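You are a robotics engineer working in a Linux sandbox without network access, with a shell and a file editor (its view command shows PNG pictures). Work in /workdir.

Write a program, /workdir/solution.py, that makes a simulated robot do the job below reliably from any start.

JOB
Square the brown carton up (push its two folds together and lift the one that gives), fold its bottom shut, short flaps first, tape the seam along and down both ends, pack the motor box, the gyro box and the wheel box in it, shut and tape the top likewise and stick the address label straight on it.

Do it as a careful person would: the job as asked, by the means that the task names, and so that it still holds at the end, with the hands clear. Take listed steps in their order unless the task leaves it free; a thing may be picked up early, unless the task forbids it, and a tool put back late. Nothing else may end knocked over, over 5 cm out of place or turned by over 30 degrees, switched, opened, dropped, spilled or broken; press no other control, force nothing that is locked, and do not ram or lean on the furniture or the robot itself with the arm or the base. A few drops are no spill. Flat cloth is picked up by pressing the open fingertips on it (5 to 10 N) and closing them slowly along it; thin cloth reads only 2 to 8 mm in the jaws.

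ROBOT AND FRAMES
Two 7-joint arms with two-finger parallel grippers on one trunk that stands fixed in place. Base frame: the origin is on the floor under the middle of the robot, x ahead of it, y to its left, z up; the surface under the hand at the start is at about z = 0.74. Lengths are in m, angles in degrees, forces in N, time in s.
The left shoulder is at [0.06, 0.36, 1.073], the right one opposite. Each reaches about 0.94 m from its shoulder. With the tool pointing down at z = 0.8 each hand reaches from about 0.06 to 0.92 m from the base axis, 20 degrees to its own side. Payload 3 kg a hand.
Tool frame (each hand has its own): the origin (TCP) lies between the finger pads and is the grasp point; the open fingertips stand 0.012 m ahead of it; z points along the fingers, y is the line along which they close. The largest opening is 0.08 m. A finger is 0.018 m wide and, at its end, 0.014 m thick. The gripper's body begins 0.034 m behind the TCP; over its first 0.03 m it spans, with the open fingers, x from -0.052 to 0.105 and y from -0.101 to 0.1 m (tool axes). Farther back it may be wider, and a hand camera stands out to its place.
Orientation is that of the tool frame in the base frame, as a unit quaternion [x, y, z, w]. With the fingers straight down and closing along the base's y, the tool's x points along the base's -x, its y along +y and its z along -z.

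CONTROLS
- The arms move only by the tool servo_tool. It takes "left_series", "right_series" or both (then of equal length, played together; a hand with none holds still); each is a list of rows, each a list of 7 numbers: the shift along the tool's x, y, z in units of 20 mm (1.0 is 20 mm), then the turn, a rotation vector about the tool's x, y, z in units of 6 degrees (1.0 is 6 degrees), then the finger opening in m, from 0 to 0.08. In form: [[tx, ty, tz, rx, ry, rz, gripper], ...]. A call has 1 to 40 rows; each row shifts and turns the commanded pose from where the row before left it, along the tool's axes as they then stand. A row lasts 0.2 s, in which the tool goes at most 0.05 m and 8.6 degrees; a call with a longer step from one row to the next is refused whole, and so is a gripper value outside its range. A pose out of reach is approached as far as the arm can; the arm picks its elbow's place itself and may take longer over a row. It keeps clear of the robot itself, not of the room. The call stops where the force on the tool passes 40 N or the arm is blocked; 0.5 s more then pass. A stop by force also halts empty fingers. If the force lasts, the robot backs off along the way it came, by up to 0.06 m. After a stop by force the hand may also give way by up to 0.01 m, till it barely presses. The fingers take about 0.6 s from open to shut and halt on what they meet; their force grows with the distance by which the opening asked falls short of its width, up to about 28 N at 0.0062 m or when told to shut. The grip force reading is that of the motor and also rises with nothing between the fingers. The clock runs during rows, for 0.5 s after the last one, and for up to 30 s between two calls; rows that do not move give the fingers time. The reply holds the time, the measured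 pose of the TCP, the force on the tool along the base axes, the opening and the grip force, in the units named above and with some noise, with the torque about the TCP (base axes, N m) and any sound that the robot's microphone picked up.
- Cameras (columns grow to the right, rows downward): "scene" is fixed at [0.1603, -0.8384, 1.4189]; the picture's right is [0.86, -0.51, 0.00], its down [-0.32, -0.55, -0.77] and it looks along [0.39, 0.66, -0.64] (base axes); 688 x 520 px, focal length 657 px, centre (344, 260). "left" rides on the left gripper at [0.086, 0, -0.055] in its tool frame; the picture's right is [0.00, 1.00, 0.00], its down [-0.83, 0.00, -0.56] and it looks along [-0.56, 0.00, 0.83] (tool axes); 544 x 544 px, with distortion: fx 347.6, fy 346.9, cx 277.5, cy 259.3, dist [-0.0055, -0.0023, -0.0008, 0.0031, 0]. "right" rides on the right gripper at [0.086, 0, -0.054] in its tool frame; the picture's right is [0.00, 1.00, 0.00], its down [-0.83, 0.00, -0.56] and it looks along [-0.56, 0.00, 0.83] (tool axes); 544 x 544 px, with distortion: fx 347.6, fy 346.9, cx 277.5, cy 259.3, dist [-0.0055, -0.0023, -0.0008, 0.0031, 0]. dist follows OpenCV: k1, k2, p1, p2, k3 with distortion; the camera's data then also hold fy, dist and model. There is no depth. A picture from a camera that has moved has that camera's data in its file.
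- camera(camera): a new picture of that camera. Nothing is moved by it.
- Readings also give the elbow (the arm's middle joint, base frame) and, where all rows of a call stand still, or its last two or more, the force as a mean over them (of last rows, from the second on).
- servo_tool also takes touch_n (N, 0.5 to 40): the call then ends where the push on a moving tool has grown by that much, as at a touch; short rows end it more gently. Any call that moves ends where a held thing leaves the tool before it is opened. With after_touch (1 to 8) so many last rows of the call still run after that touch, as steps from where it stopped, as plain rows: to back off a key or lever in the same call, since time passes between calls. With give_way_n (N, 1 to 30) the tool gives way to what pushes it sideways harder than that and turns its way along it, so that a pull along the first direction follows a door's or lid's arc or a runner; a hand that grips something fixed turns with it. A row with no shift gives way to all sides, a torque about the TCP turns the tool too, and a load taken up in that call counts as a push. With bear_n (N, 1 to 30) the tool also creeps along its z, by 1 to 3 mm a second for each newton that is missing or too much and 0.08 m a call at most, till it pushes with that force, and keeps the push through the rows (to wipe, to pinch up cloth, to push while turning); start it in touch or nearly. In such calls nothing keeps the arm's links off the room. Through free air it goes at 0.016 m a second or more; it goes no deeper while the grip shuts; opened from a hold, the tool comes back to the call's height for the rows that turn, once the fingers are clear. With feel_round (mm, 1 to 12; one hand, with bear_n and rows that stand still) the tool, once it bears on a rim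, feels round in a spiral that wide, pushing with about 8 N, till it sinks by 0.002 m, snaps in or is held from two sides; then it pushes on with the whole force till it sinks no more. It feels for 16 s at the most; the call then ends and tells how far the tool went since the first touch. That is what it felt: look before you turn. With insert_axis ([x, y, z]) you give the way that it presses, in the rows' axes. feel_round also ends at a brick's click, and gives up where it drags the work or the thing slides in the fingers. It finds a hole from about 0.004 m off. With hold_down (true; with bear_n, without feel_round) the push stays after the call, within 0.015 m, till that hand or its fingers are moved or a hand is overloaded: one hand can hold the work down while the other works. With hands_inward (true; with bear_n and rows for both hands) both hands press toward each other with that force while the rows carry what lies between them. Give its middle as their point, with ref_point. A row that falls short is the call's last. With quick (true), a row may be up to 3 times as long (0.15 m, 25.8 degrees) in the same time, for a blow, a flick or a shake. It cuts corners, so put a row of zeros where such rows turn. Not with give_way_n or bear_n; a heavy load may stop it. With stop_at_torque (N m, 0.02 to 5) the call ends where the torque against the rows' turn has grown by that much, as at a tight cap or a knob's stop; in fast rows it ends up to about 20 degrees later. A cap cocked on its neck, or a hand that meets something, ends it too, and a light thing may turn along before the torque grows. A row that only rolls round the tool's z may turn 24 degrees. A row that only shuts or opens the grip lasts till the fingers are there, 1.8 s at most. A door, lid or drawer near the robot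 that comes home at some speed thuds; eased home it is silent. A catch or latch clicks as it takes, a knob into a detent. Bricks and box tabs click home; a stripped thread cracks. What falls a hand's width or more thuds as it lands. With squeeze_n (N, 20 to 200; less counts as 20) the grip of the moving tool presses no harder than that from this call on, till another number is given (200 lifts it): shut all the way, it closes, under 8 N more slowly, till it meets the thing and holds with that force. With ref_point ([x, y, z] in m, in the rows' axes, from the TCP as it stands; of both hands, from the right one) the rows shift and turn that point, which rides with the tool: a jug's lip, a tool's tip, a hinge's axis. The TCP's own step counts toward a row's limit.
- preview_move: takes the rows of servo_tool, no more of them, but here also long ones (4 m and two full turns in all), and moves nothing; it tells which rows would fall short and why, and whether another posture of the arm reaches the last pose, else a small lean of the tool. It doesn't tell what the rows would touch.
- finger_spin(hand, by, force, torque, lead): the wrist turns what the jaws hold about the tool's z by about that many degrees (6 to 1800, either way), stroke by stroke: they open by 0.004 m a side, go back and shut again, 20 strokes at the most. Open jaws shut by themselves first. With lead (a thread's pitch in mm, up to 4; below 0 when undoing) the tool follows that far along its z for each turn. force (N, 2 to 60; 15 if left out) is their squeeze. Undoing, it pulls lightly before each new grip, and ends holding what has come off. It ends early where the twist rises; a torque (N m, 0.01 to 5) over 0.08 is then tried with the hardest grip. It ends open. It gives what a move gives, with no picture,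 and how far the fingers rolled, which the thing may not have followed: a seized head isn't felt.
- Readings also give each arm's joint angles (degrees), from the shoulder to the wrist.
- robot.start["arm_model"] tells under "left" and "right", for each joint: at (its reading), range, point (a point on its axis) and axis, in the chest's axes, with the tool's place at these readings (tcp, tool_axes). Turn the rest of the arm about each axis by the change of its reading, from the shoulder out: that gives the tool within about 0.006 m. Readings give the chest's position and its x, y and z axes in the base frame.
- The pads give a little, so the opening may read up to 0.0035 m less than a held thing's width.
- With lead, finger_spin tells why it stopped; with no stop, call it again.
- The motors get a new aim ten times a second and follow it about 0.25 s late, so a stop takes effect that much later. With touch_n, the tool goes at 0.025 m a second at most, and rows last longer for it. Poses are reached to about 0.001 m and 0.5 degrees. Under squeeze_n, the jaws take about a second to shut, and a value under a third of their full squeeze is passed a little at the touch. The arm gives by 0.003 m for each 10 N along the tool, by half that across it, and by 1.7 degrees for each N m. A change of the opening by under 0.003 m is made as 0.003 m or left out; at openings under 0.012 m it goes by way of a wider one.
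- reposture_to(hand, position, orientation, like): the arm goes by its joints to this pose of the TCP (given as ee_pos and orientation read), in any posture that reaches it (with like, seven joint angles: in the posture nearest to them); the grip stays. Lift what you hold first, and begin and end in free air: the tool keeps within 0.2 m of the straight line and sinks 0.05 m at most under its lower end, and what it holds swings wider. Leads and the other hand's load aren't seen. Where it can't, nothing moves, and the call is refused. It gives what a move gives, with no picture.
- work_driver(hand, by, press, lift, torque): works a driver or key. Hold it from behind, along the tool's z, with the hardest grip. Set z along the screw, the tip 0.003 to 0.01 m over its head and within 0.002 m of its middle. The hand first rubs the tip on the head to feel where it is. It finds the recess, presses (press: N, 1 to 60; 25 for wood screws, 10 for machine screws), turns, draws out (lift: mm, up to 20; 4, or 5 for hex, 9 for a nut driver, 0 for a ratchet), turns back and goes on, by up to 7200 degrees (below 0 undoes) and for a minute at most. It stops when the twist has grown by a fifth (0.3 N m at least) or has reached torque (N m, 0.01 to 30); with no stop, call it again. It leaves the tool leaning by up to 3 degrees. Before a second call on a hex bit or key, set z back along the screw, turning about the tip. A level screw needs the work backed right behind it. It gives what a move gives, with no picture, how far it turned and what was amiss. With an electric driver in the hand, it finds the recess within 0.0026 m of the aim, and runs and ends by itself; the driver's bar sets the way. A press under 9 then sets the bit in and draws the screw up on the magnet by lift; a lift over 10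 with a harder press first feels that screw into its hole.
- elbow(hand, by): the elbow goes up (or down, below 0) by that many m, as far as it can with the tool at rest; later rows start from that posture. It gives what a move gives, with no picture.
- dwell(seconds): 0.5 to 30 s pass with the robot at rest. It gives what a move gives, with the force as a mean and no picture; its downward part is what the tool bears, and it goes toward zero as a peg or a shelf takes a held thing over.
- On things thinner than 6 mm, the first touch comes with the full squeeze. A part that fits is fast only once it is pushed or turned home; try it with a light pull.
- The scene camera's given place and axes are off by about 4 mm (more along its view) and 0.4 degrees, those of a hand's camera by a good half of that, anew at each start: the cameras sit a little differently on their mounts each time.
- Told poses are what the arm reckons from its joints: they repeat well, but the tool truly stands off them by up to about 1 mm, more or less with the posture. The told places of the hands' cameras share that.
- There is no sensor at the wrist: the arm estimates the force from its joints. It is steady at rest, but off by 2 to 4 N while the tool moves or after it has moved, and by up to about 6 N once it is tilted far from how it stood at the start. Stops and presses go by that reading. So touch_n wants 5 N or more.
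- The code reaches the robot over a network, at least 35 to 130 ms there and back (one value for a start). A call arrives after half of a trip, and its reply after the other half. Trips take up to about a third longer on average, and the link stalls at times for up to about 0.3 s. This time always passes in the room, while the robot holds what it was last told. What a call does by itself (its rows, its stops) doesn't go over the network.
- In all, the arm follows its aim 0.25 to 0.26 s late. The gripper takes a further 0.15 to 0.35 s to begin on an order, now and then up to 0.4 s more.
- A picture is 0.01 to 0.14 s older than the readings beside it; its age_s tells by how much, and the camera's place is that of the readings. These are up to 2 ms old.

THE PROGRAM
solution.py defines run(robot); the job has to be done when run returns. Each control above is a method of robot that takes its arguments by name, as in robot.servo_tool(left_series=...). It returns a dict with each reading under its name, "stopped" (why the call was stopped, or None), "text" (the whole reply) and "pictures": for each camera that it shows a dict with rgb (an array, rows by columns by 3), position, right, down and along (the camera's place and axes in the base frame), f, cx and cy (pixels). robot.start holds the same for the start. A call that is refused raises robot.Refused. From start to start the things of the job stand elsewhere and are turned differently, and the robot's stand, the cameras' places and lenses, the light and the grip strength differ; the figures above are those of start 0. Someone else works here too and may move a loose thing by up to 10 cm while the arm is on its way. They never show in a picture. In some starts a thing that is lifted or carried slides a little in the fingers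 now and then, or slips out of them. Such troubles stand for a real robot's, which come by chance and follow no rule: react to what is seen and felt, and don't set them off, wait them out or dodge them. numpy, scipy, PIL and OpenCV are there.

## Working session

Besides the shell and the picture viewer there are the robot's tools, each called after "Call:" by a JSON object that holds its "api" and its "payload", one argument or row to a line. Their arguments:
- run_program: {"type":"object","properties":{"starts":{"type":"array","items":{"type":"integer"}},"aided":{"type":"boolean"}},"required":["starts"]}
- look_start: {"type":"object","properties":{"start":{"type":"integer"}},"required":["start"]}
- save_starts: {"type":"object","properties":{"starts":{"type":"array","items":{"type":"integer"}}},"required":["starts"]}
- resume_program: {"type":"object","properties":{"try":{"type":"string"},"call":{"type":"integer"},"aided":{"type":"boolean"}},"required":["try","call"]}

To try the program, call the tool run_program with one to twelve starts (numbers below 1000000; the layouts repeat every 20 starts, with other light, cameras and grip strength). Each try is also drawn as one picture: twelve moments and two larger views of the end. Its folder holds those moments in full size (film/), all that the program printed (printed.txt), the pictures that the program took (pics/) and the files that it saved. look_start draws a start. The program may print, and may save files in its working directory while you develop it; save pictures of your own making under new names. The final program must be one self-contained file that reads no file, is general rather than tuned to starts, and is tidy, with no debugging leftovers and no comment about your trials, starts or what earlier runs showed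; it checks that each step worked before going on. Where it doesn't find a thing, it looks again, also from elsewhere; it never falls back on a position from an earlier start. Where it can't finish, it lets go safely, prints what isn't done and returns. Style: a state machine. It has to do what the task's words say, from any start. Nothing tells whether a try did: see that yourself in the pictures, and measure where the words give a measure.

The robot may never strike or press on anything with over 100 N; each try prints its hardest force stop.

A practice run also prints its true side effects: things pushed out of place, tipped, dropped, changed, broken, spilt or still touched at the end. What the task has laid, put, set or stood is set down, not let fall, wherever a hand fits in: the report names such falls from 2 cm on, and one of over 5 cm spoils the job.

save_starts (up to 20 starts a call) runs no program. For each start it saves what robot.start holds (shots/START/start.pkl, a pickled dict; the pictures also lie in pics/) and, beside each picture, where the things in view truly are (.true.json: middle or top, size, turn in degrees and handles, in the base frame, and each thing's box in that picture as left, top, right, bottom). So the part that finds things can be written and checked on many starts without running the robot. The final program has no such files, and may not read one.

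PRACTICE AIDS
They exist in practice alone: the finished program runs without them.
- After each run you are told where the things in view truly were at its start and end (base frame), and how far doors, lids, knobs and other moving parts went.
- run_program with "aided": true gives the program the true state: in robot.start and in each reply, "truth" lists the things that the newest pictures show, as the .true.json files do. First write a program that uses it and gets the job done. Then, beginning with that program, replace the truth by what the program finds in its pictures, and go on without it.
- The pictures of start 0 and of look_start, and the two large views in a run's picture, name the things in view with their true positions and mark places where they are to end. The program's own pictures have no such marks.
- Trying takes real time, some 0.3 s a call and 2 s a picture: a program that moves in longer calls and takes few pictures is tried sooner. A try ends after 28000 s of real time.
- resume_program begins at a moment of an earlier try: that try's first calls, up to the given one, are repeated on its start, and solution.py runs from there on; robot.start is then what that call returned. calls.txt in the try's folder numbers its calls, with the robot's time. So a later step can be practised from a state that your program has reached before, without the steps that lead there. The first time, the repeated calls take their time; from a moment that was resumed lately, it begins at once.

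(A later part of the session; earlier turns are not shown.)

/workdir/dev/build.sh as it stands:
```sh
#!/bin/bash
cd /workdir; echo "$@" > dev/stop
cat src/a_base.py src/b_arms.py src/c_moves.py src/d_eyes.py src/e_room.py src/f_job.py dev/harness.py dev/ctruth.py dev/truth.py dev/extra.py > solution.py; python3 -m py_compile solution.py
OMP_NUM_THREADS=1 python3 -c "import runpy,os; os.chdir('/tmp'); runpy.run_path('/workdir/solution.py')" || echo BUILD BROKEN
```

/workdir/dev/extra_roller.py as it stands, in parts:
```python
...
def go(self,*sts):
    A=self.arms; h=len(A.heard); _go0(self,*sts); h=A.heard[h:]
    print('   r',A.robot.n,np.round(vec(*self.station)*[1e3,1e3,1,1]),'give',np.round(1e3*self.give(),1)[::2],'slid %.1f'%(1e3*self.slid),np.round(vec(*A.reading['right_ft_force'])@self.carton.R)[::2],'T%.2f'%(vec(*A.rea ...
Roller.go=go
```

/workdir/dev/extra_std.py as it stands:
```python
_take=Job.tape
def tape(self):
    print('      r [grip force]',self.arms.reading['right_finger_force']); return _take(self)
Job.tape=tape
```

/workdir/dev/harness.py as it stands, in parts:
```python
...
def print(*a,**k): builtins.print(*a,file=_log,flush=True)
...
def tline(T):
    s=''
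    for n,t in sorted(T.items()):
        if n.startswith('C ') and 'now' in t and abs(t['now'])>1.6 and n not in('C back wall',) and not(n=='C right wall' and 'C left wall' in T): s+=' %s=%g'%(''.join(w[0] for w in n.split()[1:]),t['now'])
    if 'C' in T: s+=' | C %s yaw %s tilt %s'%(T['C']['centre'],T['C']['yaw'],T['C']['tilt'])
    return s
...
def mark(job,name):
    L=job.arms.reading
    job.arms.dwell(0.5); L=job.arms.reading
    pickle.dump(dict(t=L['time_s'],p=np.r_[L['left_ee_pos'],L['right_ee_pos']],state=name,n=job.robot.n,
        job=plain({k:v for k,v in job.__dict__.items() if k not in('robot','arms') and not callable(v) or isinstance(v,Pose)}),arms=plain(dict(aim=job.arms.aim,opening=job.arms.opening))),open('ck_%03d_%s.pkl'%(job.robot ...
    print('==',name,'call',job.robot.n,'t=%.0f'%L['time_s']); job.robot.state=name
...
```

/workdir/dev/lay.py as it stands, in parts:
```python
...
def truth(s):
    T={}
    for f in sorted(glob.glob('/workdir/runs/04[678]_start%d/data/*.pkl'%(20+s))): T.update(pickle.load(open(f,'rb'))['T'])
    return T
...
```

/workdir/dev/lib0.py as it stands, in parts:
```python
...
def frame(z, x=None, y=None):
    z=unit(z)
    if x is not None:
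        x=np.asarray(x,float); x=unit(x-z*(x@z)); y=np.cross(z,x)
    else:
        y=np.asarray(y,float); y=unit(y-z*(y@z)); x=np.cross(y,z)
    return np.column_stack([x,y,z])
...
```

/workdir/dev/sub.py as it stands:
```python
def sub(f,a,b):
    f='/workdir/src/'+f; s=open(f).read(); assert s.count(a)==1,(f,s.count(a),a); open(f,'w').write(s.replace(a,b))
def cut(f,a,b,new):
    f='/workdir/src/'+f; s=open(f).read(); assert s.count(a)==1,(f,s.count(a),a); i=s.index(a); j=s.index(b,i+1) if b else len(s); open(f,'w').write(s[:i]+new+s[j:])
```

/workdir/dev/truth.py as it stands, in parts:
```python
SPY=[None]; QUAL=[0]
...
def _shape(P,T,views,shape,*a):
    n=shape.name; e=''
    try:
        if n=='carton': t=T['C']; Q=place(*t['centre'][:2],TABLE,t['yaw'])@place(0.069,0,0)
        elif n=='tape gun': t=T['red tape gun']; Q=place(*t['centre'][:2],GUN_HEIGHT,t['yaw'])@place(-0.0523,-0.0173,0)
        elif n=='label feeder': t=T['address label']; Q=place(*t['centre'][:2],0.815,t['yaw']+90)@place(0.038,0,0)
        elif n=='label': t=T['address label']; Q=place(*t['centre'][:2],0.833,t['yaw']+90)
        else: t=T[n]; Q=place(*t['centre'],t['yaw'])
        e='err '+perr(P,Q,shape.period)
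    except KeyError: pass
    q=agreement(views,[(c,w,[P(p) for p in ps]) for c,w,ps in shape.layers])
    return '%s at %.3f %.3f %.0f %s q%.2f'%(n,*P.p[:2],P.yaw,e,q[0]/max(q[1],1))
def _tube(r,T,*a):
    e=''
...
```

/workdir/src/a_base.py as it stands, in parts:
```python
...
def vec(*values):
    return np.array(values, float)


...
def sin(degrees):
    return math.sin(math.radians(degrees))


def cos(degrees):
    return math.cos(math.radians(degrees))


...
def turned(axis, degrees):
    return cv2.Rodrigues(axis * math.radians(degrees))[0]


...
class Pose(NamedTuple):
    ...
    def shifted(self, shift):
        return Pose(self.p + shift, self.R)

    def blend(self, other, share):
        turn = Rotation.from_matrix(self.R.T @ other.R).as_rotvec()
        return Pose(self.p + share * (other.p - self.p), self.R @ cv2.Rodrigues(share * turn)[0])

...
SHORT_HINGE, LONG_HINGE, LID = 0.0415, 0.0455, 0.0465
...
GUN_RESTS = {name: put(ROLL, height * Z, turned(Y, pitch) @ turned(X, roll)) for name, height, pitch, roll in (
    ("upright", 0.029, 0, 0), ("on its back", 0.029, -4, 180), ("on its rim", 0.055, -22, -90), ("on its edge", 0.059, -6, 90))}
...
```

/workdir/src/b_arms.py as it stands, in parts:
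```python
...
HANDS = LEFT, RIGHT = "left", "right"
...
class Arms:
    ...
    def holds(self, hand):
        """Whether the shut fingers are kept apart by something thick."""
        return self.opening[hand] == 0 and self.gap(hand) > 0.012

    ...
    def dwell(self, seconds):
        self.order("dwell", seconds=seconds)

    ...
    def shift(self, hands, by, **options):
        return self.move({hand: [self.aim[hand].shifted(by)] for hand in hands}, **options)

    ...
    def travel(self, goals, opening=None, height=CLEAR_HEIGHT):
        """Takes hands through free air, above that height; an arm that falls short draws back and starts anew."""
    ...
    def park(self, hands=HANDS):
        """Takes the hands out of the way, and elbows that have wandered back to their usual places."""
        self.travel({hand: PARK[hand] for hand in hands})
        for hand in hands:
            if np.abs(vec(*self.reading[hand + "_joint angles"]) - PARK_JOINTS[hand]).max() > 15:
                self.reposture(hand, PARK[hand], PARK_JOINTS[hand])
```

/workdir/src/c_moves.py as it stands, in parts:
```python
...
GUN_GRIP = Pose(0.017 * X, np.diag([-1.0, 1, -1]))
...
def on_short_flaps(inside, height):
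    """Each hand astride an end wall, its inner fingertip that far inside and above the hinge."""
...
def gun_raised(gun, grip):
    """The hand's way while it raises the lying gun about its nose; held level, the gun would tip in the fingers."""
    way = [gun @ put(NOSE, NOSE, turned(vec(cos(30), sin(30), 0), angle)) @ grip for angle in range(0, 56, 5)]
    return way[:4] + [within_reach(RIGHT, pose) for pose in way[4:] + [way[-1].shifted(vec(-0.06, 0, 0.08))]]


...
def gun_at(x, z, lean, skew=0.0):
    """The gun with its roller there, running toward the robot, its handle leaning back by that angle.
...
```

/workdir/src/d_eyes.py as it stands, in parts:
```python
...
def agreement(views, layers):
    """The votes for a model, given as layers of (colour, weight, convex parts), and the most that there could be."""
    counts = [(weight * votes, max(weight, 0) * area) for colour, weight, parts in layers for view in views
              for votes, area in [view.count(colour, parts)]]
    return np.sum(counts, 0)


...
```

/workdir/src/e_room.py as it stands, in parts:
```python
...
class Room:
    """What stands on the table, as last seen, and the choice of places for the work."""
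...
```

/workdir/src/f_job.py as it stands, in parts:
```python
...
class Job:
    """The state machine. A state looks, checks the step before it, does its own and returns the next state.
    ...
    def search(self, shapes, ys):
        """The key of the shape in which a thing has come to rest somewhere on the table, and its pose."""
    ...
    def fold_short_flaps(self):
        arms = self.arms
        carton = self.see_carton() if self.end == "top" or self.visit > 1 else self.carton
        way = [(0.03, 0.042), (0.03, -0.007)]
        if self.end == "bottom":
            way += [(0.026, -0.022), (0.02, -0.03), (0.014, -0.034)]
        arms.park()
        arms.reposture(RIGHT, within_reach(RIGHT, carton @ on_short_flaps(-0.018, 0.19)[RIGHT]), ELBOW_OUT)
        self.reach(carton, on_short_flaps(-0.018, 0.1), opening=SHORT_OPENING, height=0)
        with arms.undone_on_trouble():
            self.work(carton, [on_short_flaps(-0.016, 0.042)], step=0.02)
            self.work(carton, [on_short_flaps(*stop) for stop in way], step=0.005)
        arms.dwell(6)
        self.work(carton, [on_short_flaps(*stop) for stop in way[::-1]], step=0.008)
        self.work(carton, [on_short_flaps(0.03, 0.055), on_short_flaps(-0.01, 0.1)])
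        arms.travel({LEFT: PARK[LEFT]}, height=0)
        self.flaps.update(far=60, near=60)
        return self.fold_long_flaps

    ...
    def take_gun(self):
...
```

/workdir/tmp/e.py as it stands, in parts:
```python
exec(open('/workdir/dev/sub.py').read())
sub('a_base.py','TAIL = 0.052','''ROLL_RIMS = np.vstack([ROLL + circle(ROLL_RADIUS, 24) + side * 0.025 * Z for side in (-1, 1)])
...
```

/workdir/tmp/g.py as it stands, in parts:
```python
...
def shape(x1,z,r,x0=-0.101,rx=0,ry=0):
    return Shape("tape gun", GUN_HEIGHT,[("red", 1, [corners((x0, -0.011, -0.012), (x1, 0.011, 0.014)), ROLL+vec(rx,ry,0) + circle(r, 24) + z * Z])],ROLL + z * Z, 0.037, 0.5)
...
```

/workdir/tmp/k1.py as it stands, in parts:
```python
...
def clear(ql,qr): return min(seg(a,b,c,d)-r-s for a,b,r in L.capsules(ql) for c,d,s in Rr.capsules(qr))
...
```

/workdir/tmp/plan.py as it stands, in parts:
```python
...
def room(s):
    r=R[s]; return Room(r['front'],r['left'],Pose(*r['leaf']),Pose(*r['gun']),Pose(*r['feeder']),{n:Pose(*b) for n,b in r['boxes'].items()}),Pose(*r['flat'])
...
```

View /workdir/tmp/m.png

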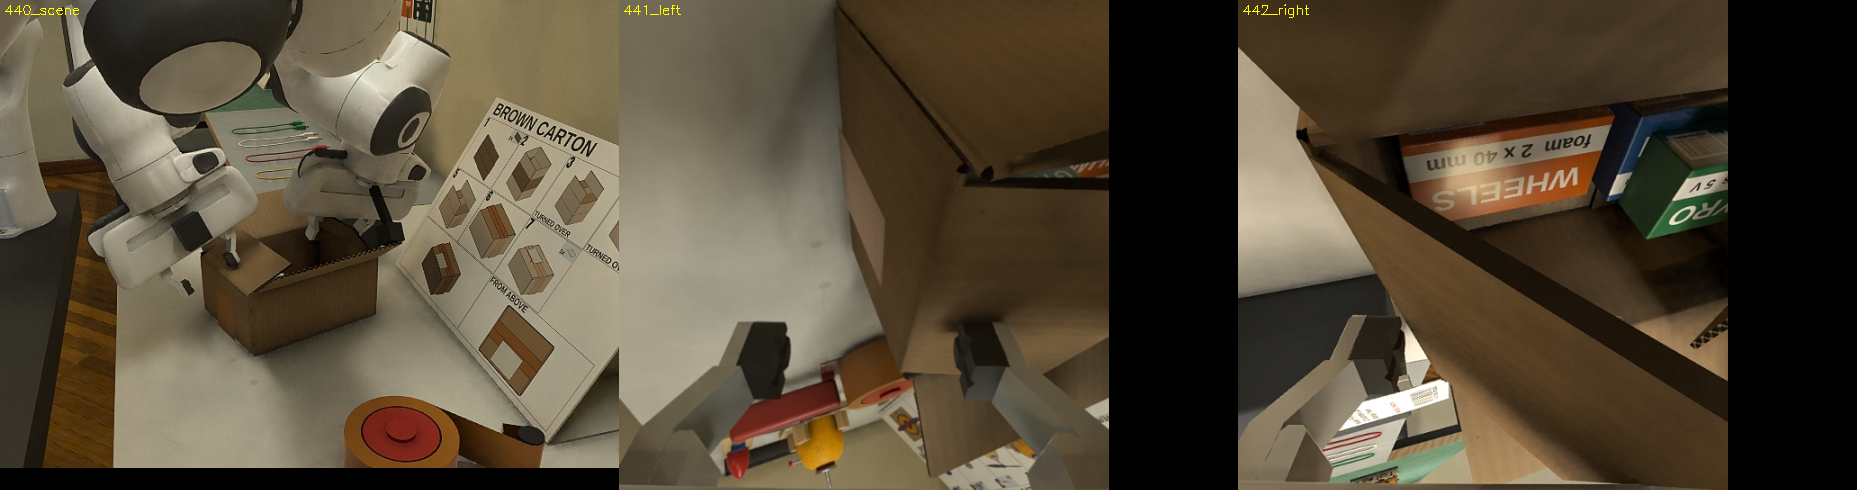

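```bash
cd /workdir; cat > tmp/a.py <<'EOF'
import glob,re,math
for d in sorted(glob.glob('/workdir/runs/10[0-7]_*')+glob.glob('/workdir/runs/088_*')):
    st='';last=None;out=[]
    for l in open(d+'/log.txt'):
        if l.startswith('=='): st=l.split()[1]
        m=re.search(r'carton at (\S+) (\S+) (\S+) flaps (.*?) err',l)
        if m and 'flaps' in l:
            p=[float(m[i]) for i in(1,2,3)]
            if st=='fold_long_flaps' and last and prev!=st:
                a=math.radians(last[2]); dx,dy=p[0]-last[0],p[1]-last[1]
                out.append('%5.0f %3.0f %3.0f (%s)'%(1e3*(dx*math.cos(a)+dy*math.sin(a)),1e3*(dy*math.cos(a)-dx*math.sin(a)),p[2]-last[2],m[4].split('(')[-1][:-1]))
            last=p; prev=st
    if out: print(d[-12:],*out)
EOF
python3 tmp/a.py
cat > dev/extra.py <<'EOF'
_work=Job.work
def work(self,frame,beats,**o):
    if self.robot.state!='fold_short_flaps' or o.get('step')!=0.005: return _work(self,frame,beats,**o)
    A=self.arms
    for stop in [(x,0.042) for x in (0,0.01,0.02,0.03)]+[(0.03,z) for z in (0.032,0.022,0.012,0.002,-0.007)]:
        try: r=_work(self,frame,[on_short_flaps(*stop)],**o)
        finally:
            self.robot.keep=False; T={t['name'].replace('brown carton','C').strip():t for c in('scene','left') for t in self.robot.camera(camera=c).get('truth',[]) if 'centre' in t}; self.robot.keep=True
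            print('  ',self.robot.n,stop,*['%s F %s'%(h[0],np.round(vec(*A.reading[h+'_ft_force'])@frame.R)) for h in HANDS],tline(T))
    return r
Job.work=work
EOF
dev/build.sh fold_long_flaps trouble
```

```text
/088_start53    -1   0  -4 (93 92 -1 -1)     3   1  -1 (58 59 -47 -48)
/088_start54    -1   0  -5 (96 95 -1 -1)     4   0  -1 (59 60 -48 -48)
/088_start55    -1   1  -6 (100 101 -1 -1)
/088_start56     2  -2  -4 (101 101 -1 -1)    -2   1  -2 (62 57 -48 -49)
/088_start57    -2   2  -4 (96 97 -1 -1)    16  -3  -2 (57 61 -49 -49)
/088_start58    -1   0  -6 (97 97 -1 -1)     6  -1  -1 (58 57 -48 -48)
/088_start59    -1   1  -6 (100 100 -1 -1)
/088_start62    -1  -2  -6 (99 99 -1 -1)    -2   1   0 (59 58 -48 -49)
/100_start63     1   1  -4 (101 101 -1 -1)
/100_start65    -1   3  -5 (96 97 -1 -1)    -1   0  -2 (59 58 -49 -49)
/100_start66     1   1  -4 (94 96 -1 -1)    12   2  -1 (58 61 -48 -49)
/100_start67     2   0  -6 (92 95 -1 -1)    18  -1  -2 (57 61 -49 -49)
/100_start68     0   0  -6 (99 100 -1 -1)    17  -3  -2 (57 61 -48 -48)
/100_start69     1   1  -5 (101 101 -1 -1)    14  -1  -1 (57 61 -48 -48)
/100_start70    -0   2  -4 (100 100 -1 -1)    15  -0  -2 (58 61 -49 -49)
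/100_start80    -1   1  -4 (98 98 -1 -1)    11  -3  -2 (58 60 -49 -48)
/100_start81     5  -1  -5 (86 97 -1 -1)    -0  -1   0 (92 96 53 53)
105_start100    -2  -0  -5 (99 99 -1 -1)     4   0  -2 (59 57 -48 -48)
/105_start71     2   1  -4 (98 99 -1 -1)    19  -0  -2 (56 61 -49 -48)
/105_start72     1   1  -5 (92 93 -1 -1)    17  -2  -2 (57 61 -49 -49)
/105_start83     1  -0  -4 (99 99 -1 -1)
/105_start89     0   0  -4 (98 99 -1 -1)     1  -0   0 (59 61 -49 -49)
/105_start90     1  -1  -5 (98 98 -1 -1)    13  -1  -2 (58 61 -49 -49)
/105_start93     3   0  -4 (94 96 -1 -1)    18  -1  -1 (57 61 -49 -49)
/105_start94     1  -0  -4 (99 99 -1 -1)    -0   2  -3 (60 58 -49 -46)
```

Call:
{"api": "resume_program", "payload": {
  "try": "107_start90",
  "call": 379,
  "aided": true
}}

```text
start 90: the program crashed; ended at 771 s after 0 calls; force stops 1, the hardest at 57 N; side effects: parcel gyro was dropped, not set down; picture: runs/108_start90/film.png
truly, at the start (base frame, m): brown carton middle [0.54, -0.151, 0.742], turned -100.0 degrees; motor box middle [0.33, -0.038, 0.758], turned 9.0 degrees; brown carton inside top [0.502, -0.144, 0.811], turned -100.0 degrees; gyro box middle [0.334, 0.056, 0.753], turned 173.0 degrees; wheel box middle [0.422, 0.136, 0.755], turned -86.0 degrees; address label middle [0.576, 0.076, 0.815], turned -78.0 degrees; brown carton back top flap middle [0.593, -0.298, 0.75], turned to 0.0 degrees (shut 90.0, open 0.0); carton leaflet middle [0.779, -0.232, 0.873], turned -90.0 degrees; brown carton back wall middle [0.516, -0.284, 0.75], turned to 178.0 degrees (shut 90.0, open 0.0); brown carton right wall middle [0.511, -0.311, 0.744], turned to 2.0 degrees (shut 90.0, open 0.0); red tape gun middle [0.49, -0.454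, 0.769], turned 12.0 degrees; brown carton front top flap middle [0.618, -0.165, 0.742], turned to 0.0 degrees (shut 90.0, open 0.0); label feeder middle [0.613, 0.084, 0.777], turned -78.0 degrees; brown carton back bottom flap middle [0.438, -0.27, 0.75], turned to 0.0 degrees (shut 90.0, open 0.0); brown carton right bottom flap middle [0.437, -0.298, 0.744], turned to -0.0 degrees (shut 90.0, open 0.0); brown carton left top flap middle [0.619, -0.137, 0.748], turned to 0.0 degrees (shut 90.0, open 0.0)
truly, at the end (base frame, m): brown carton middle [0.436, -0.053, 0.786], turned 18.0 degrees; motor box middle [0.426, -0.137, 0.765], turned -161.0 degrees; brown carton inside top [0.458, -0.119, 0.748], turned 18.0 degrees; gyro box middle [0.431, -0.071, 0.767], turned 19.0 degrees; address label middle [0.576, 0.076, 0.815], turned -78.0 degrees; brown carton right top flap middle [0.553, -0.088, 0.862], turned to -0.0 degrees (shut 90.0, open 0.0); brown carton front top flap middle [0.429, -0.029, 0.854], turned to -48.0 degrees (shut 90.0, open 0.0); brown carton back top flap middle [0.493, -0.208, 0.854], turned to -48.4 degrees (shut 90.0, open 0.0); brown carton left top flap middle [0.369, -0.148, 0.862], turned to -0.0 degrees (shut 90.0, open 0.0); brown carton right wall middle [0.553, -0.088, 0.786], turned to 87.2 degrees (shut 90.0, open 0.0); brown carton back wall middle [0.485, -0.183, 0.786], turned to 92.8 degrees (shut 90.0, open 0.0); brown carton right bottom flap middle [0.521, -0.1, 0.746], turned to 89.9 degrees (shut 90.0, open 0.0); brown carton left wall middle [0.369, -0.148, 0.786], turned to 87.2 degrees (shut 90.0, open 0.0); brown carton back bottom flap middle [0.475, -0.15, 0.742], turned to 90.0 degrees (shut 90.0, open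 0.0); brown carton front bottom flap middle [0.447, -0.086, 0.742], turned to 90.3 degrees (shut 90.0, open 0.0); brown carton left bottom flap middle [0.401, -0.136, 0.746], turned to 89.9 degrees (shut 90.0, open 0.0)
truly, parts that move: brown carton back top flap turns from 90 (shut) to 0 (open) degrees: 0 at the start, -65.9 to 0 on the way, -48.4 at the end; brown carton back wall turns from 90 (shut) to 0 (open) degrees: 178 at the start, 92.8 to 178 on the way, 92.8 at the end; brown carton right wall turns from 90 (shut) to 0 (open) degrees: 2 at the start, 2 to 87.2 on the way, 87.2 at the end; brown carton front top flap turns from 90 (shut) to 0 (open) degrees: 0 at the start, -62.8 to 0 on the way, -48 at the end; brown carton back bottom flap turns from 90 (shut) to 0 (open) degrees: 0 at the start, 0 to 90 on the way, 90 at the end; brown carton right bottom flap turns from 90 (shut) to 0 (open) degrees: -0 at the start, -0 to 89.9 on the way, 89.9 at the end; brown carton left top flap turns from 90 (shut) to 0 (open) degrees: 0 at the start, 0 to 0 on the way, -0 at the end; brown carton right top flap turns from 90 (shut) to 0 (open) degrees: -0 at the start, -0 to -0 on the way, -0 at the end
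Traceback (most recent call last):
  File "solution.py", line 2280, in run
    job=Job(Spy(robot)); job.robot=job.arms.robot; SPY[0]=job.robot; job.robot.job=job; state=resume(job); first=state is not None; state=state or job.survey
                                                                                              ~~~~~~^^^^^
  File "solution.py", line 2208, in resume
    raise RuntimeError('no checkpoint')
RuntimeError: no checkpoint
```

```bash
cd /workdir; cut -c1-250 runs/108_start90/log.txt
```

```text
(no output)
```

Call:
{"api": "resume_program", "payload": {
  "try": "105_start89",
  "call": 326,
  "aided": true
}}

```text
start 89: the program ran to its end; ended at 712 s after 46 calls; force stops 1, the hardest at 43 N; side effects: none; picture: runs/109_start89/film.png
truly, at the start (base frame, m): motor box middle [0.33, 0.179, 0.758], turned -30.0 degrees; brown carton inside top [0.353, -0.067, 0.811], turned -82.0 degrees; gyro box middle [0.378, 0.26, 0.753], turned 171.0 degrees; wheel box middle [0.455, 0.127, 0.755], turned 27.0 degrees; address label middle [0.579, 0.188, 0.815], turned -115.0 degrees; brown carton back top flap middle [0.487, -0.185, 0.75], turned to 0.0 degrees (shut 90.0, open 0.0); brown carton front top flap middle [0.469, -0.051, 0.742], turned to 0.0 degrees (shut 90.0, open 0.0); label feeder middle [0.613, 0.172, 0.777], turned -115.0 degrees; brown carton right top flap middle [0.487, -0.213, 0.744], turned to -0.0 degrees (shut 90.0, open 0.0); brown carton left top flap middle [0.462, -0.024, 0.748], turned to 0.0 degrees (shut 90.0, open 0.0); brown carton back wall middle [0.409, -0.195, 0.75], turned to 178.0 degrees (shut 90.0, open 0.0); brown carton right wall middle [0.412, -0.223, 0.744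], turned to 2.0 degrees (shut 90.0, open 0.0); brown carton left wall middle [0.387, -0.034, 0.748], turned to 2.0 degrees (shut 90.0, open 0.0); red tape gun middle [0.54, -0.335, 0.769], turned 1.0 degrees; carton leaflet middle [0.809, -0.067, 0.873], turned -90.0 degrees; brown carton back bottom flap middle [0.33, -0.206, 0.75], turned to 0.0 degrees (shut 90.0, open 0.0)
truly, at the end (base frame, m): brown carton middle [0.467, 0.015, 0.786], turned 21.0 degrees; motor box middle [0.459, -0.068, 0.765], turned 22.0 degrees; gyro box middle [0.455, -0.065, 0.796], turned 21.0 degrees; address label middle [0.589, 0.219, 0.815], turned -150.0 degrees; brown carton right top flap middle [0.565, -0.022, 0.853], turned to 40.2 degrees (shut 90.0, open 0.0); brown carton left top flap middle [0.422, -0.076, 0.856], turned to 33.0 degrees (shut 90.0, open 0.0); brown carton right wall middle [0.586, -0.013, 0.786], turned to 87.1 degrees (shut 90.0, open 0.0); brown carton left wall middle [0.405, -0.083, 0.786], turned to 87.1 degrees (shut 90.0, open 0.0); brown carton back top flap middle [0.533, -0.136, 0.854], turned to -49.3 degrees (shut 90.0, open 0.0); brown carton front top flap middle [0.458, 0.04, 0.854], turned to -49.3 degrees (shut 90.0, open 0.0); brown carton right bottom flap middle [0.554, -0.027, 0.746], turned to 89.8 degrees (shut 90.0, open 0.0); brown carton back wall middle [0.524, -0.111, 0.786], turned to 92.9 degrees (shut 90.0, open 0.0); brown carton left bottom flap middle [0.437, -0.069, 0.746], turned to 89.8 degrees (shut 90.0, open 0.0); brown carton back bottom flap middle [0.511, -0.079, 0.742], turned to 90.0 degrees (shut 90.0, open 0.0); brown carton front bottom flap middle [0.48, -0.017, 0.742], turned to 90.2 degrees (shut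 90.0, open 0.0); label feeder middle [0.613, 0.172, 0.777], turned -115.0 degrees
truly, parts that move: brown carton back top flap turns from 90 (shut) to 0 (open) degrees: 0 at the start, -89.9 to 2 on the way, -49.3 at the end; brown carton front top flap turns from 90 (shut) to 0 (open) degrees: 0 at the start, -89.1 to 1.3 on the way, -49.3 at the end; brown carton right top flap turns from 90 (shut) to 0 (open) degrees: -0 at the start, -0 to 74.7 on the way, 40.2 at the end; brown carton left top flap turns from 90 (shut) to 0 (open) degrees: 0 at the start, 0 to 62.3 on the way, 33 at the end; brown carton back wall turns from 90 (shut) to 0 (open) degrees: 178 at the start, 52.1 to 178 on the way, 92.9 at the end; brown carton right wall turns from 90 (shut) to 0 (open) degrees: 2 at the start, 2 to 127.9 on the way, 87.1 at the end; brown carton left wall turns from 90 (shut) to 0 (open) degrees: 2 at the start, 2 to 127.9 on the way, 87.1 at the end; brown carton back bottom flap turns from 90 (shut) to 0 (open) degrees: 0 at the start, -1.6 to 90.5 on the way, 90 at the end
```

```bash
cd /workdir; cut -c1-250 runs/109_start89/log.txt
```

```text
resumed /workdir/runs/105_start89/ck_326_fold_short_flaps.pkl
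   331 carton at 0.476 -0.056 24 flaps 0 -4 -51 -47 (0 -0 -49 -49) err  -0.8  -1.1  -0.0 sh 87.1 q0.73
   339 (0, 0.042) l F [-5.  0.  0.] r F [ 8. -2. -2.]  bbf=90 btf=-49.3 fbf=90.2 ftf=-49.3 lbf=89.9 ltf=17.9 lw=87.1 rbf=89.9 rtf=21.4 | C [0.446, 0.008, 0.788] yaw 24.0 tilt 90
   342 (0.01, 0.042) l F [-7.  2. -2.] r F [ 7. -0. -1.]  btf=-49.3 fbf=90.2 ftf=-49.3 lbf=89.9 ltf=30.7 lw=87.1 rbf=89.9 rtf=35 | C [0.445, 0.008, 0.791] yaw 24.0 tilt 91
   345 (0.02, 0.042) l F [-3.  3. -1.] r F [ 7. -1.  0.]  btf=-49.2 fbf=90.2 ftf=-49.3 lbf=89.9 ltf=30.9 lw=87.1 rbf=89.9 rtf=45.7 | C [0.454, 0.011, 0.786] yaw 23.0 tilt 90
   348 (0.03, 0.042) l F [-1.  2. -0.] r F [ 4. -1.  2.]  btf=-49.2 fbf=90.2 ftf=-49.3 lbf=89.9 ltf=29.9 lw=87.1 rbf=89.9 rtf=53.9 | C [0.467, 0.016, 0.786] yaw 22.0 tilt 90
   351 (0.03, 0.032) l F [2. 2. 8.] r F [-1.  1.  5.]  btf=-49.2 fbf=90.2 ftf=-49.3 lbf=89.9 ltf=34.8 lw=87.1 rbf=89.9 rtf=62.3 | C [0.467, 0.016, 0.786] yaw 22.0 tilt 90
   354 (0.03, 0.022) l F [3. 2. 8.] r F [ 0. -0.  4.]  btf=-49.2 fbf=90.2 ftf=-49.3 lbf=89.9 ltf=44.2 lw=87.1 rbf=89.9 rtf=70.9 | C [0.467, 0.016, 0.786] yaw 22.0 tilt 90
   357 (0.03, 0.012) l F [ 4. -0. 12.] r F [-5. -0. 22.]  btf=-49.8 fbf=90.2 ftf=-49.3 lbf=89.8 ltf=55.1 lw=87.1 rbf=89.9 rtf=72.8 | C [0.467, 0.016, 0.786] yaw 22.0 tilt 90
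   STOP 358 stopped in row 2 (right hand): the force on the tool passed its limit at 43 N (the readings are from after the stop); the commanded pose is now the measured one
   360 (0.03, 0.002) l F [-0.  1.  4.] r F [ 2. -2.  3.]  btf=-49.6 fbf=90.2 ftf=-49.3 lbf=89.8 ltf=62.2 lw=87.1 rbf=89.9 rtf=73.6 | C [0.468, 0.015, 0.786] yaw 22.0 tilt 90
fold_short_flaps: a move was stopped in row 2 (right hand): the force on the tool passed its limit at 43 N
  372 t=712  l[0.345 -0.110 0.928] F[0 -0 1] g55.0 j4=136| r[0.608 -0.001 0.931] F[0 0 0] g54.7 j4=84|  bbf=90 btf=-49.3 fbf=90.2 ftf=-49.3 lbf=89.8 ltf=33 lw=87.1 rbf=89.8 rtf=40.2 | C [0.467, 0.015, 0.786] yaw 21.0 tilt 90
      l [ 30   9  28 136 -52  22  35] elbow [0.15 0.26 1.37]
      r [-17  60  66  84 -31  79 -62] elbow [ 0.36 -0.38  1.2 ]
end 372 711.5 not done: ['fold the top shut', 'tape the top', 'stick the label on']
```

```bash
cd /workdir; cat > tmp/ed.py <<'EOF'
exec(open('/workdir/dev/sub.py').read())
sub('f_job.py','''        way = [(0.03, 0.042), (0.03, -0.007)]
''','''        arc, way = [(0.005, 0.047), (0.021, 0.036)], [(0.03, 0.023), (0.03, -0.007)]
''')
sub('f_job.py','''[on_short_flaps(-0.016, 0.042)], step=0.02)
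            self.work(carton, [on_short_flaps(*stop) for stop in way], step=0.005)''','''[on_short_flaps(-0.018, 0.052)], step=0.02)
            self.work(carton, [on_short_flaps(*stop) for stop in arc + way], step=0.005)''')
EOF
python3 tmp/ed.py; sed -i 's/for stop in \[(x,0.042).*$/for stop in [(-0.005,0.05),(0.005,0.047),(0.021,0.036),(0.03,0.023),(0.03,0.012),(0.03,0.002),(0.03,-0.007)]:/' dev/extra.py; dev/build.sh hold_shut trouble
```

```text
(no output)
```

Call:
{"api": "resume_program", "payload": {
  "try": "105_start89",
  "call": 326,
  "aided": true
}}

```text
start 89: the program ran to its end; ended at 763 s after 52 calls; force stops 0; side effects: none; picture: runs/110_start89/film.png
truly, at the start (base frame, m): motor box middle [0.33, 0.179, 0.758], turned -30.0 degrees; brown carton inside top [0.353, -0.067, 0.811], turned -82.0 degrees; gyro box middle [0.378, 0.26, 0.753], turned 171.0 degrees; wheel box middle [0.455, 0.127, 0.755], turned 27.0 degrees; address label middle [0.579, 0.188, 0.815], turned -115.0 degrees; brown carton back top flap middle [0.487, -0.185, 0.75], turned to 0.0 degrees (shut 90.0, open 0.0); brown carton front top flap middle [0.469, -0.051, 0.742], turned to 0.0 degrees (shut 90.0, open 0.0); label feeder middle [0.613, 0.172, 0.777], turned -115.0 degrees; brown carton right top flap middle [0.487, -0.213, 0.744], turned to -0.0 degrees (shut 90.0, open 0.0); brown carton left top flap middle [0.462, -0.024, 0.748], turned to 0.0 degrees (shut 90.0, open 0.0); brown carton back wall middle [0.409, -0.195, 0.75], turned to 178.0 degrees (shut 90.0, open 0.0); brown carton right wall middle [0.412, -0.223, 0.744], turned to 2.0 degrees (shut 90.0, open 0.0); brown carton left wall middle [0.387, -0.034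, 0.748], turned to 2.0 degrees (shut 90.0, open 0.0); red tape gun middle [0.54, -0.335, 0.769], turned 1.0 degrees; carton leaflet middle [0.809, -0.067, 0.873], turned -90.0 degrees; brown carton back bottom flap middle [0.33, -0.206, 0.75], turned to 0.0 degrees (shut 90.0, open 0.0)
truly, at the end (base frame, m): brown carton middle [0.447, 0.008, 0.786], turned 25.0 degrees; motor box middle [0.443, -0.077, 0.765], turned 24.0 degrees; gyro box middle [0.439, -0.074, 0.796], turned 23.0 degrees; wheel box middle [0.517, -0.042, 0.762], turned 24.0 degrees; address label middle [0.589, 0.219, 0.815], turned -150.0 degrees; brown carton front top flap middle [0.458, -0.016, 0.853], turned to 50.4 degrees (shut 90.0, open 0.0); brown carton back top flap middle [0.496, -0.093, 0.853], turned to 50.4 degrees (shut 90.0, open 0.0); brown carton left top flap middle [0.42, -0.08, 0.828], turned to 87.7 degrees (shut 90.0, open 0.0); brown carton right top flap middle [0.534, -0.029, 0.828], turned to 87.7 degrees (shut 90.0, open 0.0); brown carton back wall middle [0.507, -0.117, 0.786], turned to 91.5 degrees (shut 90.0, open 0.0); brown carton left wall middle [0.389, -0.095, 0.786], turned to 88.5 degrees (shut 90.0, open 0.0); brown carton right wall middle [0.565, -0.014, 0.786], turned to 88.5 degrees (shut 90.0, open 0.0); brown carton front bottom flap middle [0.461, -0.023, 0.742], turned to 90.1 degrees (shut 90.0, open 0.0); brown carton left bottom flap middle [0.42, -0.08, 0.745], turned to 89.7 degrees (shut 90.0, open 0.0); brown carton right bottom flap middle [0.534, -0.029, 0.745], turned to 89.7 degrees (shut 90.0, open 0.0); red tape gun middle [0.543, -0.334, 0.769], turned 1.0 degrees
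truly, parts that move: brown carton back top flap turns from 90 (shut) to 0 (open) degrees: 0 at the start, -73.5 to 90.3 on the way, 50.4 at the end; brown carton front top flap turns from 90 (shut) to 0 (open) degrees: 0 at the start, -72.7 to 90.3 on the way, 50.4 at the end; brown carton right top flap turns from 90 (shut) to 0 (open) degrees: -0 at the start, -0 to 102.2 on the way, 87.7 at the end; brown carton left top flap turns from 90 (shut) to 0 (open) degrees: 0 at the start, 0 to 103.4 on the way, 87.7 at the end; brown carton back wall turns from 90 (shut) to 0 (open) degrees: 178 at the start, 91.5 to 178 on the way, 91.5 at the end; brown carton right wall turns from 90 (shut) to 0 (open) degrees: 2 at the start, 2 to 88.5 on the way, 88.5 at the end; brown carton left wall turns from 90 (shut) to 0 (open) degrees: 2 at the start, 2 to 88.5 on the way, 88.5 at the end; brown carton back bottom flap turns from 90 (shut) to 0 (open) degrees: 0 at the start, 0 to 90 on the way, 90 at the end
```

```bash
cd /workdir; cut -c1-250 runs/110_start89/log.txt
```

```text
resumed /workdir/runs/105_start89/ck_326_fold_short_flaps.pkl
   331 carton at 0.476 -0.056 24 flaps 0 -4 -51 -47 (0 -0 -49 -49) err  -0.9  -1.4   0.0 sh 87.1 q0.73
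   339 (-0.005, 0.05) l F [-3. -1.  3.] r F [ 5. -1. -1.]  bbf=90 btf=-49.3 fbf=90.2 ftf=-49.4 lbf=89.9 ltf=11.2 lw=87.1 rbf=89.9 rtf=12.9 | C [0.445, 0.008, 0.786] yaw 24.0 tilt 90
   342 (0.005, 0.047) l F [-5.  3.  1.] r F [5. 0. 0.]  btf=-49.3 fbf=90.2 ftf=-49.4 lbf=89.9 ltf=22.6 lw=87.1 rbf=89.9 rtf=23.5 | C [0.445, 0.008, 0.786] yaw 24.0 tilt 90
   345 (0.021, 0.036) l F [-2.  5.  6.] r F [ 5. -0.  2.]  btf=-49.3 fbf=90.2 ftf=-49.4 lbf=89.9 ltf=43.7 lw=87.1 rbf=89.9 rtf=44.3 | C [0.445, 0.007, 0.786] yaw 24.0 tilt 90
   348 (0.03, 0.023) l F [1. 5. 6.] r F [ 2. -3.  4.]  btf=-49.3 fbf=90.2 ftf=-49.4 lbf=89.9 ltf=61.9 lw=87.1 rbf=89.9 rtf=61 | C [0.444, 0.007, 0.786] yaw 24.0 tilt 90
   351 (0.03, 0.012) l F [4. 2. 7.] r F [ 1. -1.  8.]  btf=-55.1 fbf=90.2 ftf=-52.6 lbf=89.9 ltf=71.8 lw=87.1 rbf=89.9 rtf=72.4 | C [0.444, 0.007, 0.786] yaw 24.0 tilt 90
   354 (0.03, 0.002) l F [ 4. -1. 11.] r F [-1.  0.  8.]  btf=-63.6 fbf=90.2 ftf=-61.6 lbf=89.9 ltf=86.6 lw=87.1 rbf=89.9 rtf=86.7 | C [0.444, 0.007, 0.786] yaw 24.0 tilt 90
   357 (0.03, -0.007) l F [ 4. -1. 10.] r F [-1.  1. 10.]  btf=-73.4 fbf=90.2 ftf=-72.6 ltf=102.8 lw=87.1 rbf=89.9 rtf=101.7 | C [0.444, 0.007, 0.786] yaw 24.0 tilt 90
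== fold_long_flaps call 362 t=714
   367 carton at 0.476 -0.056 24 flaps 60 60 -51 -47 (60 60 -49 -49) err  -0.5  -1.1   0.2 sh 87.1 q0.80
== hold_shut call 378 t=764
end 378 763.5 not done: ['fold the top shut', 'tape the top', 'stick the label on']
```

```bash
cd /workdir; cp dev/extra_std.py dev/extra.py; python3 - <<'EOF'
s=open('/workdir/dev/truth.py').read()
s=s.replace("    q=agreement(views,[(c,w,[P(p) for p in ps]) for c,w,ps in shape.layers])\n","    q=agreement(views,[(c,w,[P(p) for p in ps]) for c,w,ps in shape.layers])\n    if SPY[0].state in('find_gun','find_box'): e='votes %.0f'%q[0]\n")
s+='''
_search=Job.search
def search(self,shapes,ys):
    r=_search(self,shapes,ys); n=next(iter(shapes.values())).name; t=self.robot.T.get('red tape gun' if n=='tape gun' else n,{})
    mid=(r[1]@GUN_RESTS[r[0]])(vec(0.0523,0.0173,0)) if n=='tape gun' else r[1].p
    print('   FOUND',r[0],mid,'%.0f'%r[1].yaw,'true',t.get('centre'),t.get('yaw'),t.get('tilt')); return r
Job.search=search
_ghi=Room.gun_hemmed_in
def ghi(self,*a):
    t=_time.process_time(); r=_ghi(self,*a)
    print('   hemmed',r and ([(p.p[:2],round(p.yaw)) for p in r[0]],r[2]),'%.1fs'%(_time.process_time()-t)); return r
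Room.gun_hemmed_in=ghi
'''
open('/workdir/dev/truth.py','w').write(s)
EOF
dev/build.sh check_tape
```

```text
(no output)
```

Call:
{"api": "resume_program", "payload": {
  "try": "105_start93",
  "call": 188,
  "aided": true
}}

```text
start 93: the program ran to its end; ended at 647 s after 147 calls; force stops 1, the hardest at 40 N; side effects: none; picture: runs/111_start93/film.png
truly, at the start (base frame, m): brown carton middle [0.519, -0.192, 0.742], turned -117.0 degrees; motor box middle [0.322, -0.079, 0.758], turned -124.0 degrees; brown carton inside top [0.485, -0.175, 0.811], turned -117.0 degrees; gyro box middle [0.306, 0.072, 0.753], turned 11.0 degrees; wheel box middle [0.467, 0.067, 0.755], turned -70.0 degrees; address label middle [0.584, 0.052, 0.815], turned -103.0 degrees; label feeder middle [0.621, 0.044, 0.777], turned -103.0 degrees; brown carton back wall middle [0.458, -0.312, 0.75], turned to 178.0 degrees (shut 90.0, open 0.0); brown carton back top flap middle [0.528, -0.349, 0.75], turned to 0.0 degrees (shut 90.0, open 0.0); brown carton right top flap middle [0.512, -0.371, 0.744], turned to -0.0 degrees (shut 90.0, open 0.0); brown carton right wall middle [0.445, -0.337, 0.744], turned to 2.0 degrees (shut 90.0, open 0.0); brown carton front top flap middle [0.59, -0.229, 0.742], turned to 0.0 degrees (shut 90.0, open 0.0); brown carton left top flap middle [0.599, -0.202, 0.748], turned to 0.0 degrees (shut 90.0, open 0.0); brown carton left wall middle [0.532, -0.168, 0.748], turned to 2.0 degrees (shut 90.0, open 0.0); brown carton back bottom flap middle [0.387, -0.276, 0.75], turned to 0.0 degrees (shut 90.0, open 0.0); brown carton right bottom flap middle [0.378, -0.302, 0.744], turned to -0.0 degrees (shut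 90.0, open 0.0)
truly, at the end (base frame, m): brown carton middle [0.523, -0.101, 0.853], turned -169.0 degrees; motor box middle [0.302, -0.03, 0.758], turned -94.0 degrees; brown carton inside top [0.537, -0.169, 0.892], turned -169.0 degrees; wheel box middle [0.458, 0.084, 0.755], turned -70.0 degrees; address label middle [0.584, 0.053, 0.815], turned -103.0 degrees; red tape gun middle [0.496, -0.524, 0.769], turned -9.0 degrees; new propeller middle [0.449, -0.66, 0.765], turned 0.0 degrees; brown carton back wall middle [0.544, -0.238, 0.853], turned to 92.8 degrees (shut 90.0, open 0.0); brown carton back bottom flap middle [0.537, -0.205, 0.897], turned to 90.3 degrees (shut 90.0, open 0.0); brown carton right bottom flap middle [0.473, -0.184, 0.891], turned to 94.3 degrees (shut 90.0, open 0.0); brown carton right wall middle [0.439, -0.189, 0.853], turned to 87.2 degrees (shut 90.0, open 0.0); label feeder middle [0.621, 0.044, 0.777], turned -103.0 degrees; thick washer middle [0.354, -0.752, 0.751], turned 90.0 degrees; brown carton front bottom flap middle [0.53, -0.135, 0.897], turned to 90.3 degrees (shut 90.0, open 0.0); brown carton back top flap middle [0.544, -0.238, 0.774], turned to 1.4 degrees (shut 90.0, open 0.0); yellow video lead middle [0.63, 0.425, 0.743]
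truly, parts that move: brown carton back wall turns from 90 (shut) to 0 (open) degrees: 178 at the start, 50.9 to 178 on the way, 92.8 at the end; brown carton back top flap turns from 90 (shut) to 0 (open) degrees: 0 at the start, 0 to 2.8 on the way, 1.4 at the end; brown carton right top flap turns from 90 (shut) to 0 (open) degrees: -0 at the start, -0 to -0 on the way, -0 at the end; brown carton right wall turns from 90 (shut) to 0 (open) degrees: 2 at the start, 2 to 129.1 on the way, 87.2 at the end; brown carton front top flap turns from 90 (shut) to 0 (open) degrees: 0 at the start, -1.1 to 0.7 on the way, 0.2 at the end; brown carton left top flap turns from 90 (shut) to 0 (open) degrees: 0 at the start, 0 to 0 on the way, -0 at the end; brown carton left wall turns from 90 (shut) to 0 (open) degrees: 2 at the start, 2 to 129.1 on the way, 87.2 at the end; brown carton back bottom flap turns from 90 (shut) to 0 (open) degrees: 0 at the start, -1.5 to 90.5 on the way, 90.3 at the end
```

```bash
cd /workdir; cut -c1-250 runs/111_start93/log.txt
```

```text
resumed /workdir/runs/105_start93/ck_188_put_gun_back.pkl
   STOP 189 stopped in row 8 (right hand): the held thing left the tool; the commanded pose is now the measured one
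   SOUND 189 ['thud']
put_gun_back: a thing has slipped out of the fingers
  193 t=401  l[0.512 -0.117 0.915] F[-1 -0 2] g79.9 j4=121| r[0.532 -0.413 1.143] F[-3 0 0] g0.0 j4=110|  bbf=90.3 fbf=90.3 lbf=90 lw=87.2 rbf=94.3 | C [0.523, -0.101, 0.853] yaw -169.0 tilt 90
      l [ -1  34  46 121 -14  11 -31] elbow [0.28 0.3  1.3 ]
      r [-73  18  48 110  49 111  33] elbow [ 0.16 -0.48  1.36]
== put_gun_back call 194 t=402
   199 fit_shape: the tape gun was not found q0.00
put_gun_back: the tape gun was not found
  202 t=414  l[0.440 0.240 1.080] F[1 -0 -1] g79.9 j4=144| r[0.498 -0.520 1.075] F[0 1 -1] g79.9 j4=124|  bbf=90.3 lbf=90 rbf=94.3 rw=87.2 | C [0.523, -0.101, 0.853] yaw -169.0 tilt 90
      l [ 16 -27   1 144   0  62  17] elbow [-0.01  0.38  1.39]
      r [-71 -12  50 124   4  74 -24] elbow [ 0.12 -0.33  1.39]
== find_gun call 203 t=415
   208 carton at 0.535 -0.170 12 flaps 90 90 90 90 (90 94 90 90) err   1.3  -0.5   0.9 sh 87.2 q0.95
   218 tape gun at 0.491 -0.322 -158 votes 26633 q0.50
   218 fit_shape: the tape gun was not found q0.64
   218 fit_shape: the tape gun was not found q0.93
   218 fit_shape: the tape gun was not found q0.93
   230 tape gun at 0.491 -0.321 -158 votes 50211 q0.80
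   230 tape gun at 0.506 -0.327 -118 votes 18504 q0.63
   230 tape gun at 0.485 -0.316 -98 votes 20051 q0.47
   230 tape gun at 0.490 -0.306 -152 votes 21328 q0.63
   FOUND upright [ 0.5206 -0.2996  0.769 ] -158 true [0.522, -0.298, 0.769] -158.0 0
   hemmed ([(array([ 0.4915, -0.3215]), -158), (array([ 0.4715, -0.3715]), 157)], np.float64(0.06913843876330614)) 1.3s
   STOP 233 stopped in row 3 (right hand): the force on the tool passed its limit at 40 N (the readings are from after the stop); the commanded pose is now the measured one
find_gun: a move was stopped in row 3 (right hand): the force on the tool passed its limit at 40 N
  236 t=465  l[0.440 0.240 1.079] F[0 1 0] g79.9 j4=144| r[0.490 -0.326 0.806] F[2 1 2] g68.9 j4=150|  bbf=90.3 fbf=90.3 lbf=90 lw=87.2 rbf=94.3 | C [0.523, -0.101, 0.853] yaw -169.0 tilt 90
      l [ 27 -27  -9 144  -4  63  21] elbow [0.   0.4  1.39]
      r [  4  14   0 150   0  16 -73] elbow [ 0.22 -0.35  1.36]
== find_gun call 237 t=466
   242 carton at 0.535 -0.170 12 flaps 90 90 90 90 (90 94 90 90) err   1.5  -0.5   1.3 sh 87.2 q0.95
   252 tape gun at 0.491 -0.322 -158 votes 25107 q0.57
   252 fit_shape: the tape gun was not found q0.72
   252 fit_shape: the tape gun was not found q0.94
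   252 fit_shape: the tape gun was not found q0.93
   264 tape gun at 0.492 -0.322 -158 votes 50547 q0.81
   264 tape gun at 0.507 -0.327 -118 votes 18581 q0.63
   264 tape gun at 0.486 -0.311 -150 votes 21690 q0.67
   264 tape gun at 0.489 -0.309 -151 votes 21537 q0.64
   FOUND upright [ 0.5207 -0.3002  0.769 ] -158 true [0.522, -0.299, 0.769] -158.0 0
   hemmed ([(array([ 0.4916, -0.322 ]), -158), (array([ 0.4716, -0.372 ]), 157)], np.float64(0.06913843876330614)) 1.2s
== find_gun call 268 t=518
   273 carton at 0.535 -0.170 12 flaps 90 90 90 90 (90 94 90 90) err   1.4  -0.4   0.6 sh 87.2 q0.95
   283 tape gun at 0.479 -0.364 169 votes 33933 q0.70
   283 tape gun at 0.478 -0.372 -167 votes 10458 q0.43
   283 tape gun at 0.481 -0.353 176 votes 13625 q0.52
   283 tape gun at 0.488 -0.355 176 votes 12982 q0.47
   295 tape gun at 0.479 -0.364 169 votes 51561 q0.83
   295 tape gun at 0.483 -0.370 -168 votes 14309 q0.56
   295 tape gun at 0.482 -0.358 178 votes 21811 q0.71
   295 tape gun at 0.482 -0.358 179 votes 19816 q0.61
   FOUND upright [ 0.5156 -0.3614  0.769 ] 169 true [0.517, -0.36, 0.769] 169.0 0
   hemmed None 0.0s
== find_gun call 307 t=608
   312 carton at 0.534 -0.170 12 flaps 90 90 90 90 (90 94 90 90) err   0.8  -0.8   1.1 sh 87.2 q0.95
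   322 tape gun at 0.533 -0.521 -9 votes 28840 q0.81
   322 tape gun at 0.533 -0.519 20 votes 10986 q0.67
   322 tape gun at 0.530 -0.518 3 votes 15870 q0.71
   322 tape gun at 0.525 -0.519 7 votes 12883 q0.56
   334 tape gun at 0.533 -0.521 -9 votes 66542 q0.88
   334 tape gun at 0.534 -0.518 12 votes 18408 q0.50
   334 tape gun at 0.529 -0.534 -4 votes 32878 q0.69
   334 tape gun at 0.526 -0.537 -5 votes 32899 q0.70
   FOUND upright [ 0.4968 -0.5248  0.769 ] -9 true [0.496, -0.524, 0.769] -9.0 0
== check_tape call 335 t=647
end 335 646.8 not done: ['tape the bottom', 'pack the motor box', 'pack the gyro box', 'pack the wheel box', 'fold the top shut', 'tape the top', 'stick the label on']
```

```bash
cd /workdir; cat > dev/extra_drop.py <<'EOF'
TRIALS=[0]; SEED=int(open('/workdir/dev/seed').read()); RNG=np.random.default_rng(SEED); HOME=[None]; NTR=6
_ct=Job.check_tape
def check_tape(self):
    if TRIALS[0]>=NTR: return None
    if HOME[0] is not None: self.room.gun_true=None
    self.take_gun(); return self.put_gun_back
Job.check_tape=check_tape
_pgb=Job.put_gun_back
def put_gun_back(self):
    A=self.arms
    if A.holds(RIGHT):
        TRIALS[0]+=1; self.visits.clear(); self.troubles.clear()
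        A.park([LEFT])
        a=gun_raised(self.room.gun,GUN_GRIP)[-1]; b=(self.carton@gun_at(RNG.uniform(-0.08,0.1),LID+0.07,0)@GUN_GRIP).shifted(-RNG.uniform(0.1,0.18)*self.carton.R[:,1])
        u=RNG.uniform(0.15,1); P=a.blend(b,u); P=Pose(P.p+vec(*RNG.uniform(-0.02,0.02,2),0.02),P.R@turned(Z,RNG.uniform(-35,35))@turned(Y,RNG.uniform(-10,20)))
        try: A.travel({RIGHT:P},height=1.1)
        except OutOfReach: pass
        A.opening[RIGHT]=0.08
        try: A.shift([RIGHT],vec(*RNG.uniform(-0.06,0.06,2),0.03),step=0.02)
        except Trouble: pass
        A.dwell(2); print('#### DROP',TRIALS[0],'u=%.2f'%u,'home',self.room.gun.p,round(self.room.gun.yaw))
    return _pgb(self)
Job.put_gun_back=put_gun_back
_dg=Job.drag_gun
def drag_gun(self,*a):
    o=self.arms.order
    def order(c,**k):
        o(c,**k); L=self.arms.reading; print('      drag',self.robot.n,[x for x in k if 'series' not in x],np.round(L['right_ee_pos'],4),np.round(L['right_ft_force']),(L['stopped'] or '')[:90])
    self.arms.order=order
    try: _dg(self,*a)
    finally: del self.arms.order
Job.drag_gun=drag_gun
EOF
cp dev/extra_drop.py dev/extra.py; echo 1 > dev/seed; dev/build.sh; cat > dev/drops.sh <<'EOF'
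#!/bin/bash
grep -v "^ *[lr] \[\|votes\|was not found q\|^ *[0-9]* t=\|carton at\|^== \|tape gun at\|SOUND\|in hand" /workdir/runs/$1*/log.txt | cut -c1-${2:-190}
EOF
chmod +x dev/drops.sh; grep "== put_gun_back" runs/105_start{94,71,72,100}/log.txt
```

```text
runs/105_start94/log.txt:== put_gun_back call 243 t=484
runs/105_start94/log.txt:== put_gun_back call 448 t=923
runs/105_start71/log.txt:== put_gun_back call 227 t=480
runs/105_start71/log.txt:== put_gun_back call 433 t=929
runs/105_start72/log.txt:== put_gun_back call 226 t=475
runs/105_start72/log.txt:== put_gun_back call 432 t=915
runs/105_start100/log.txt:== put_gun_back call 204 t=414
runs/105_start100/log.txt:== put_gun_back call 411 t=857
```

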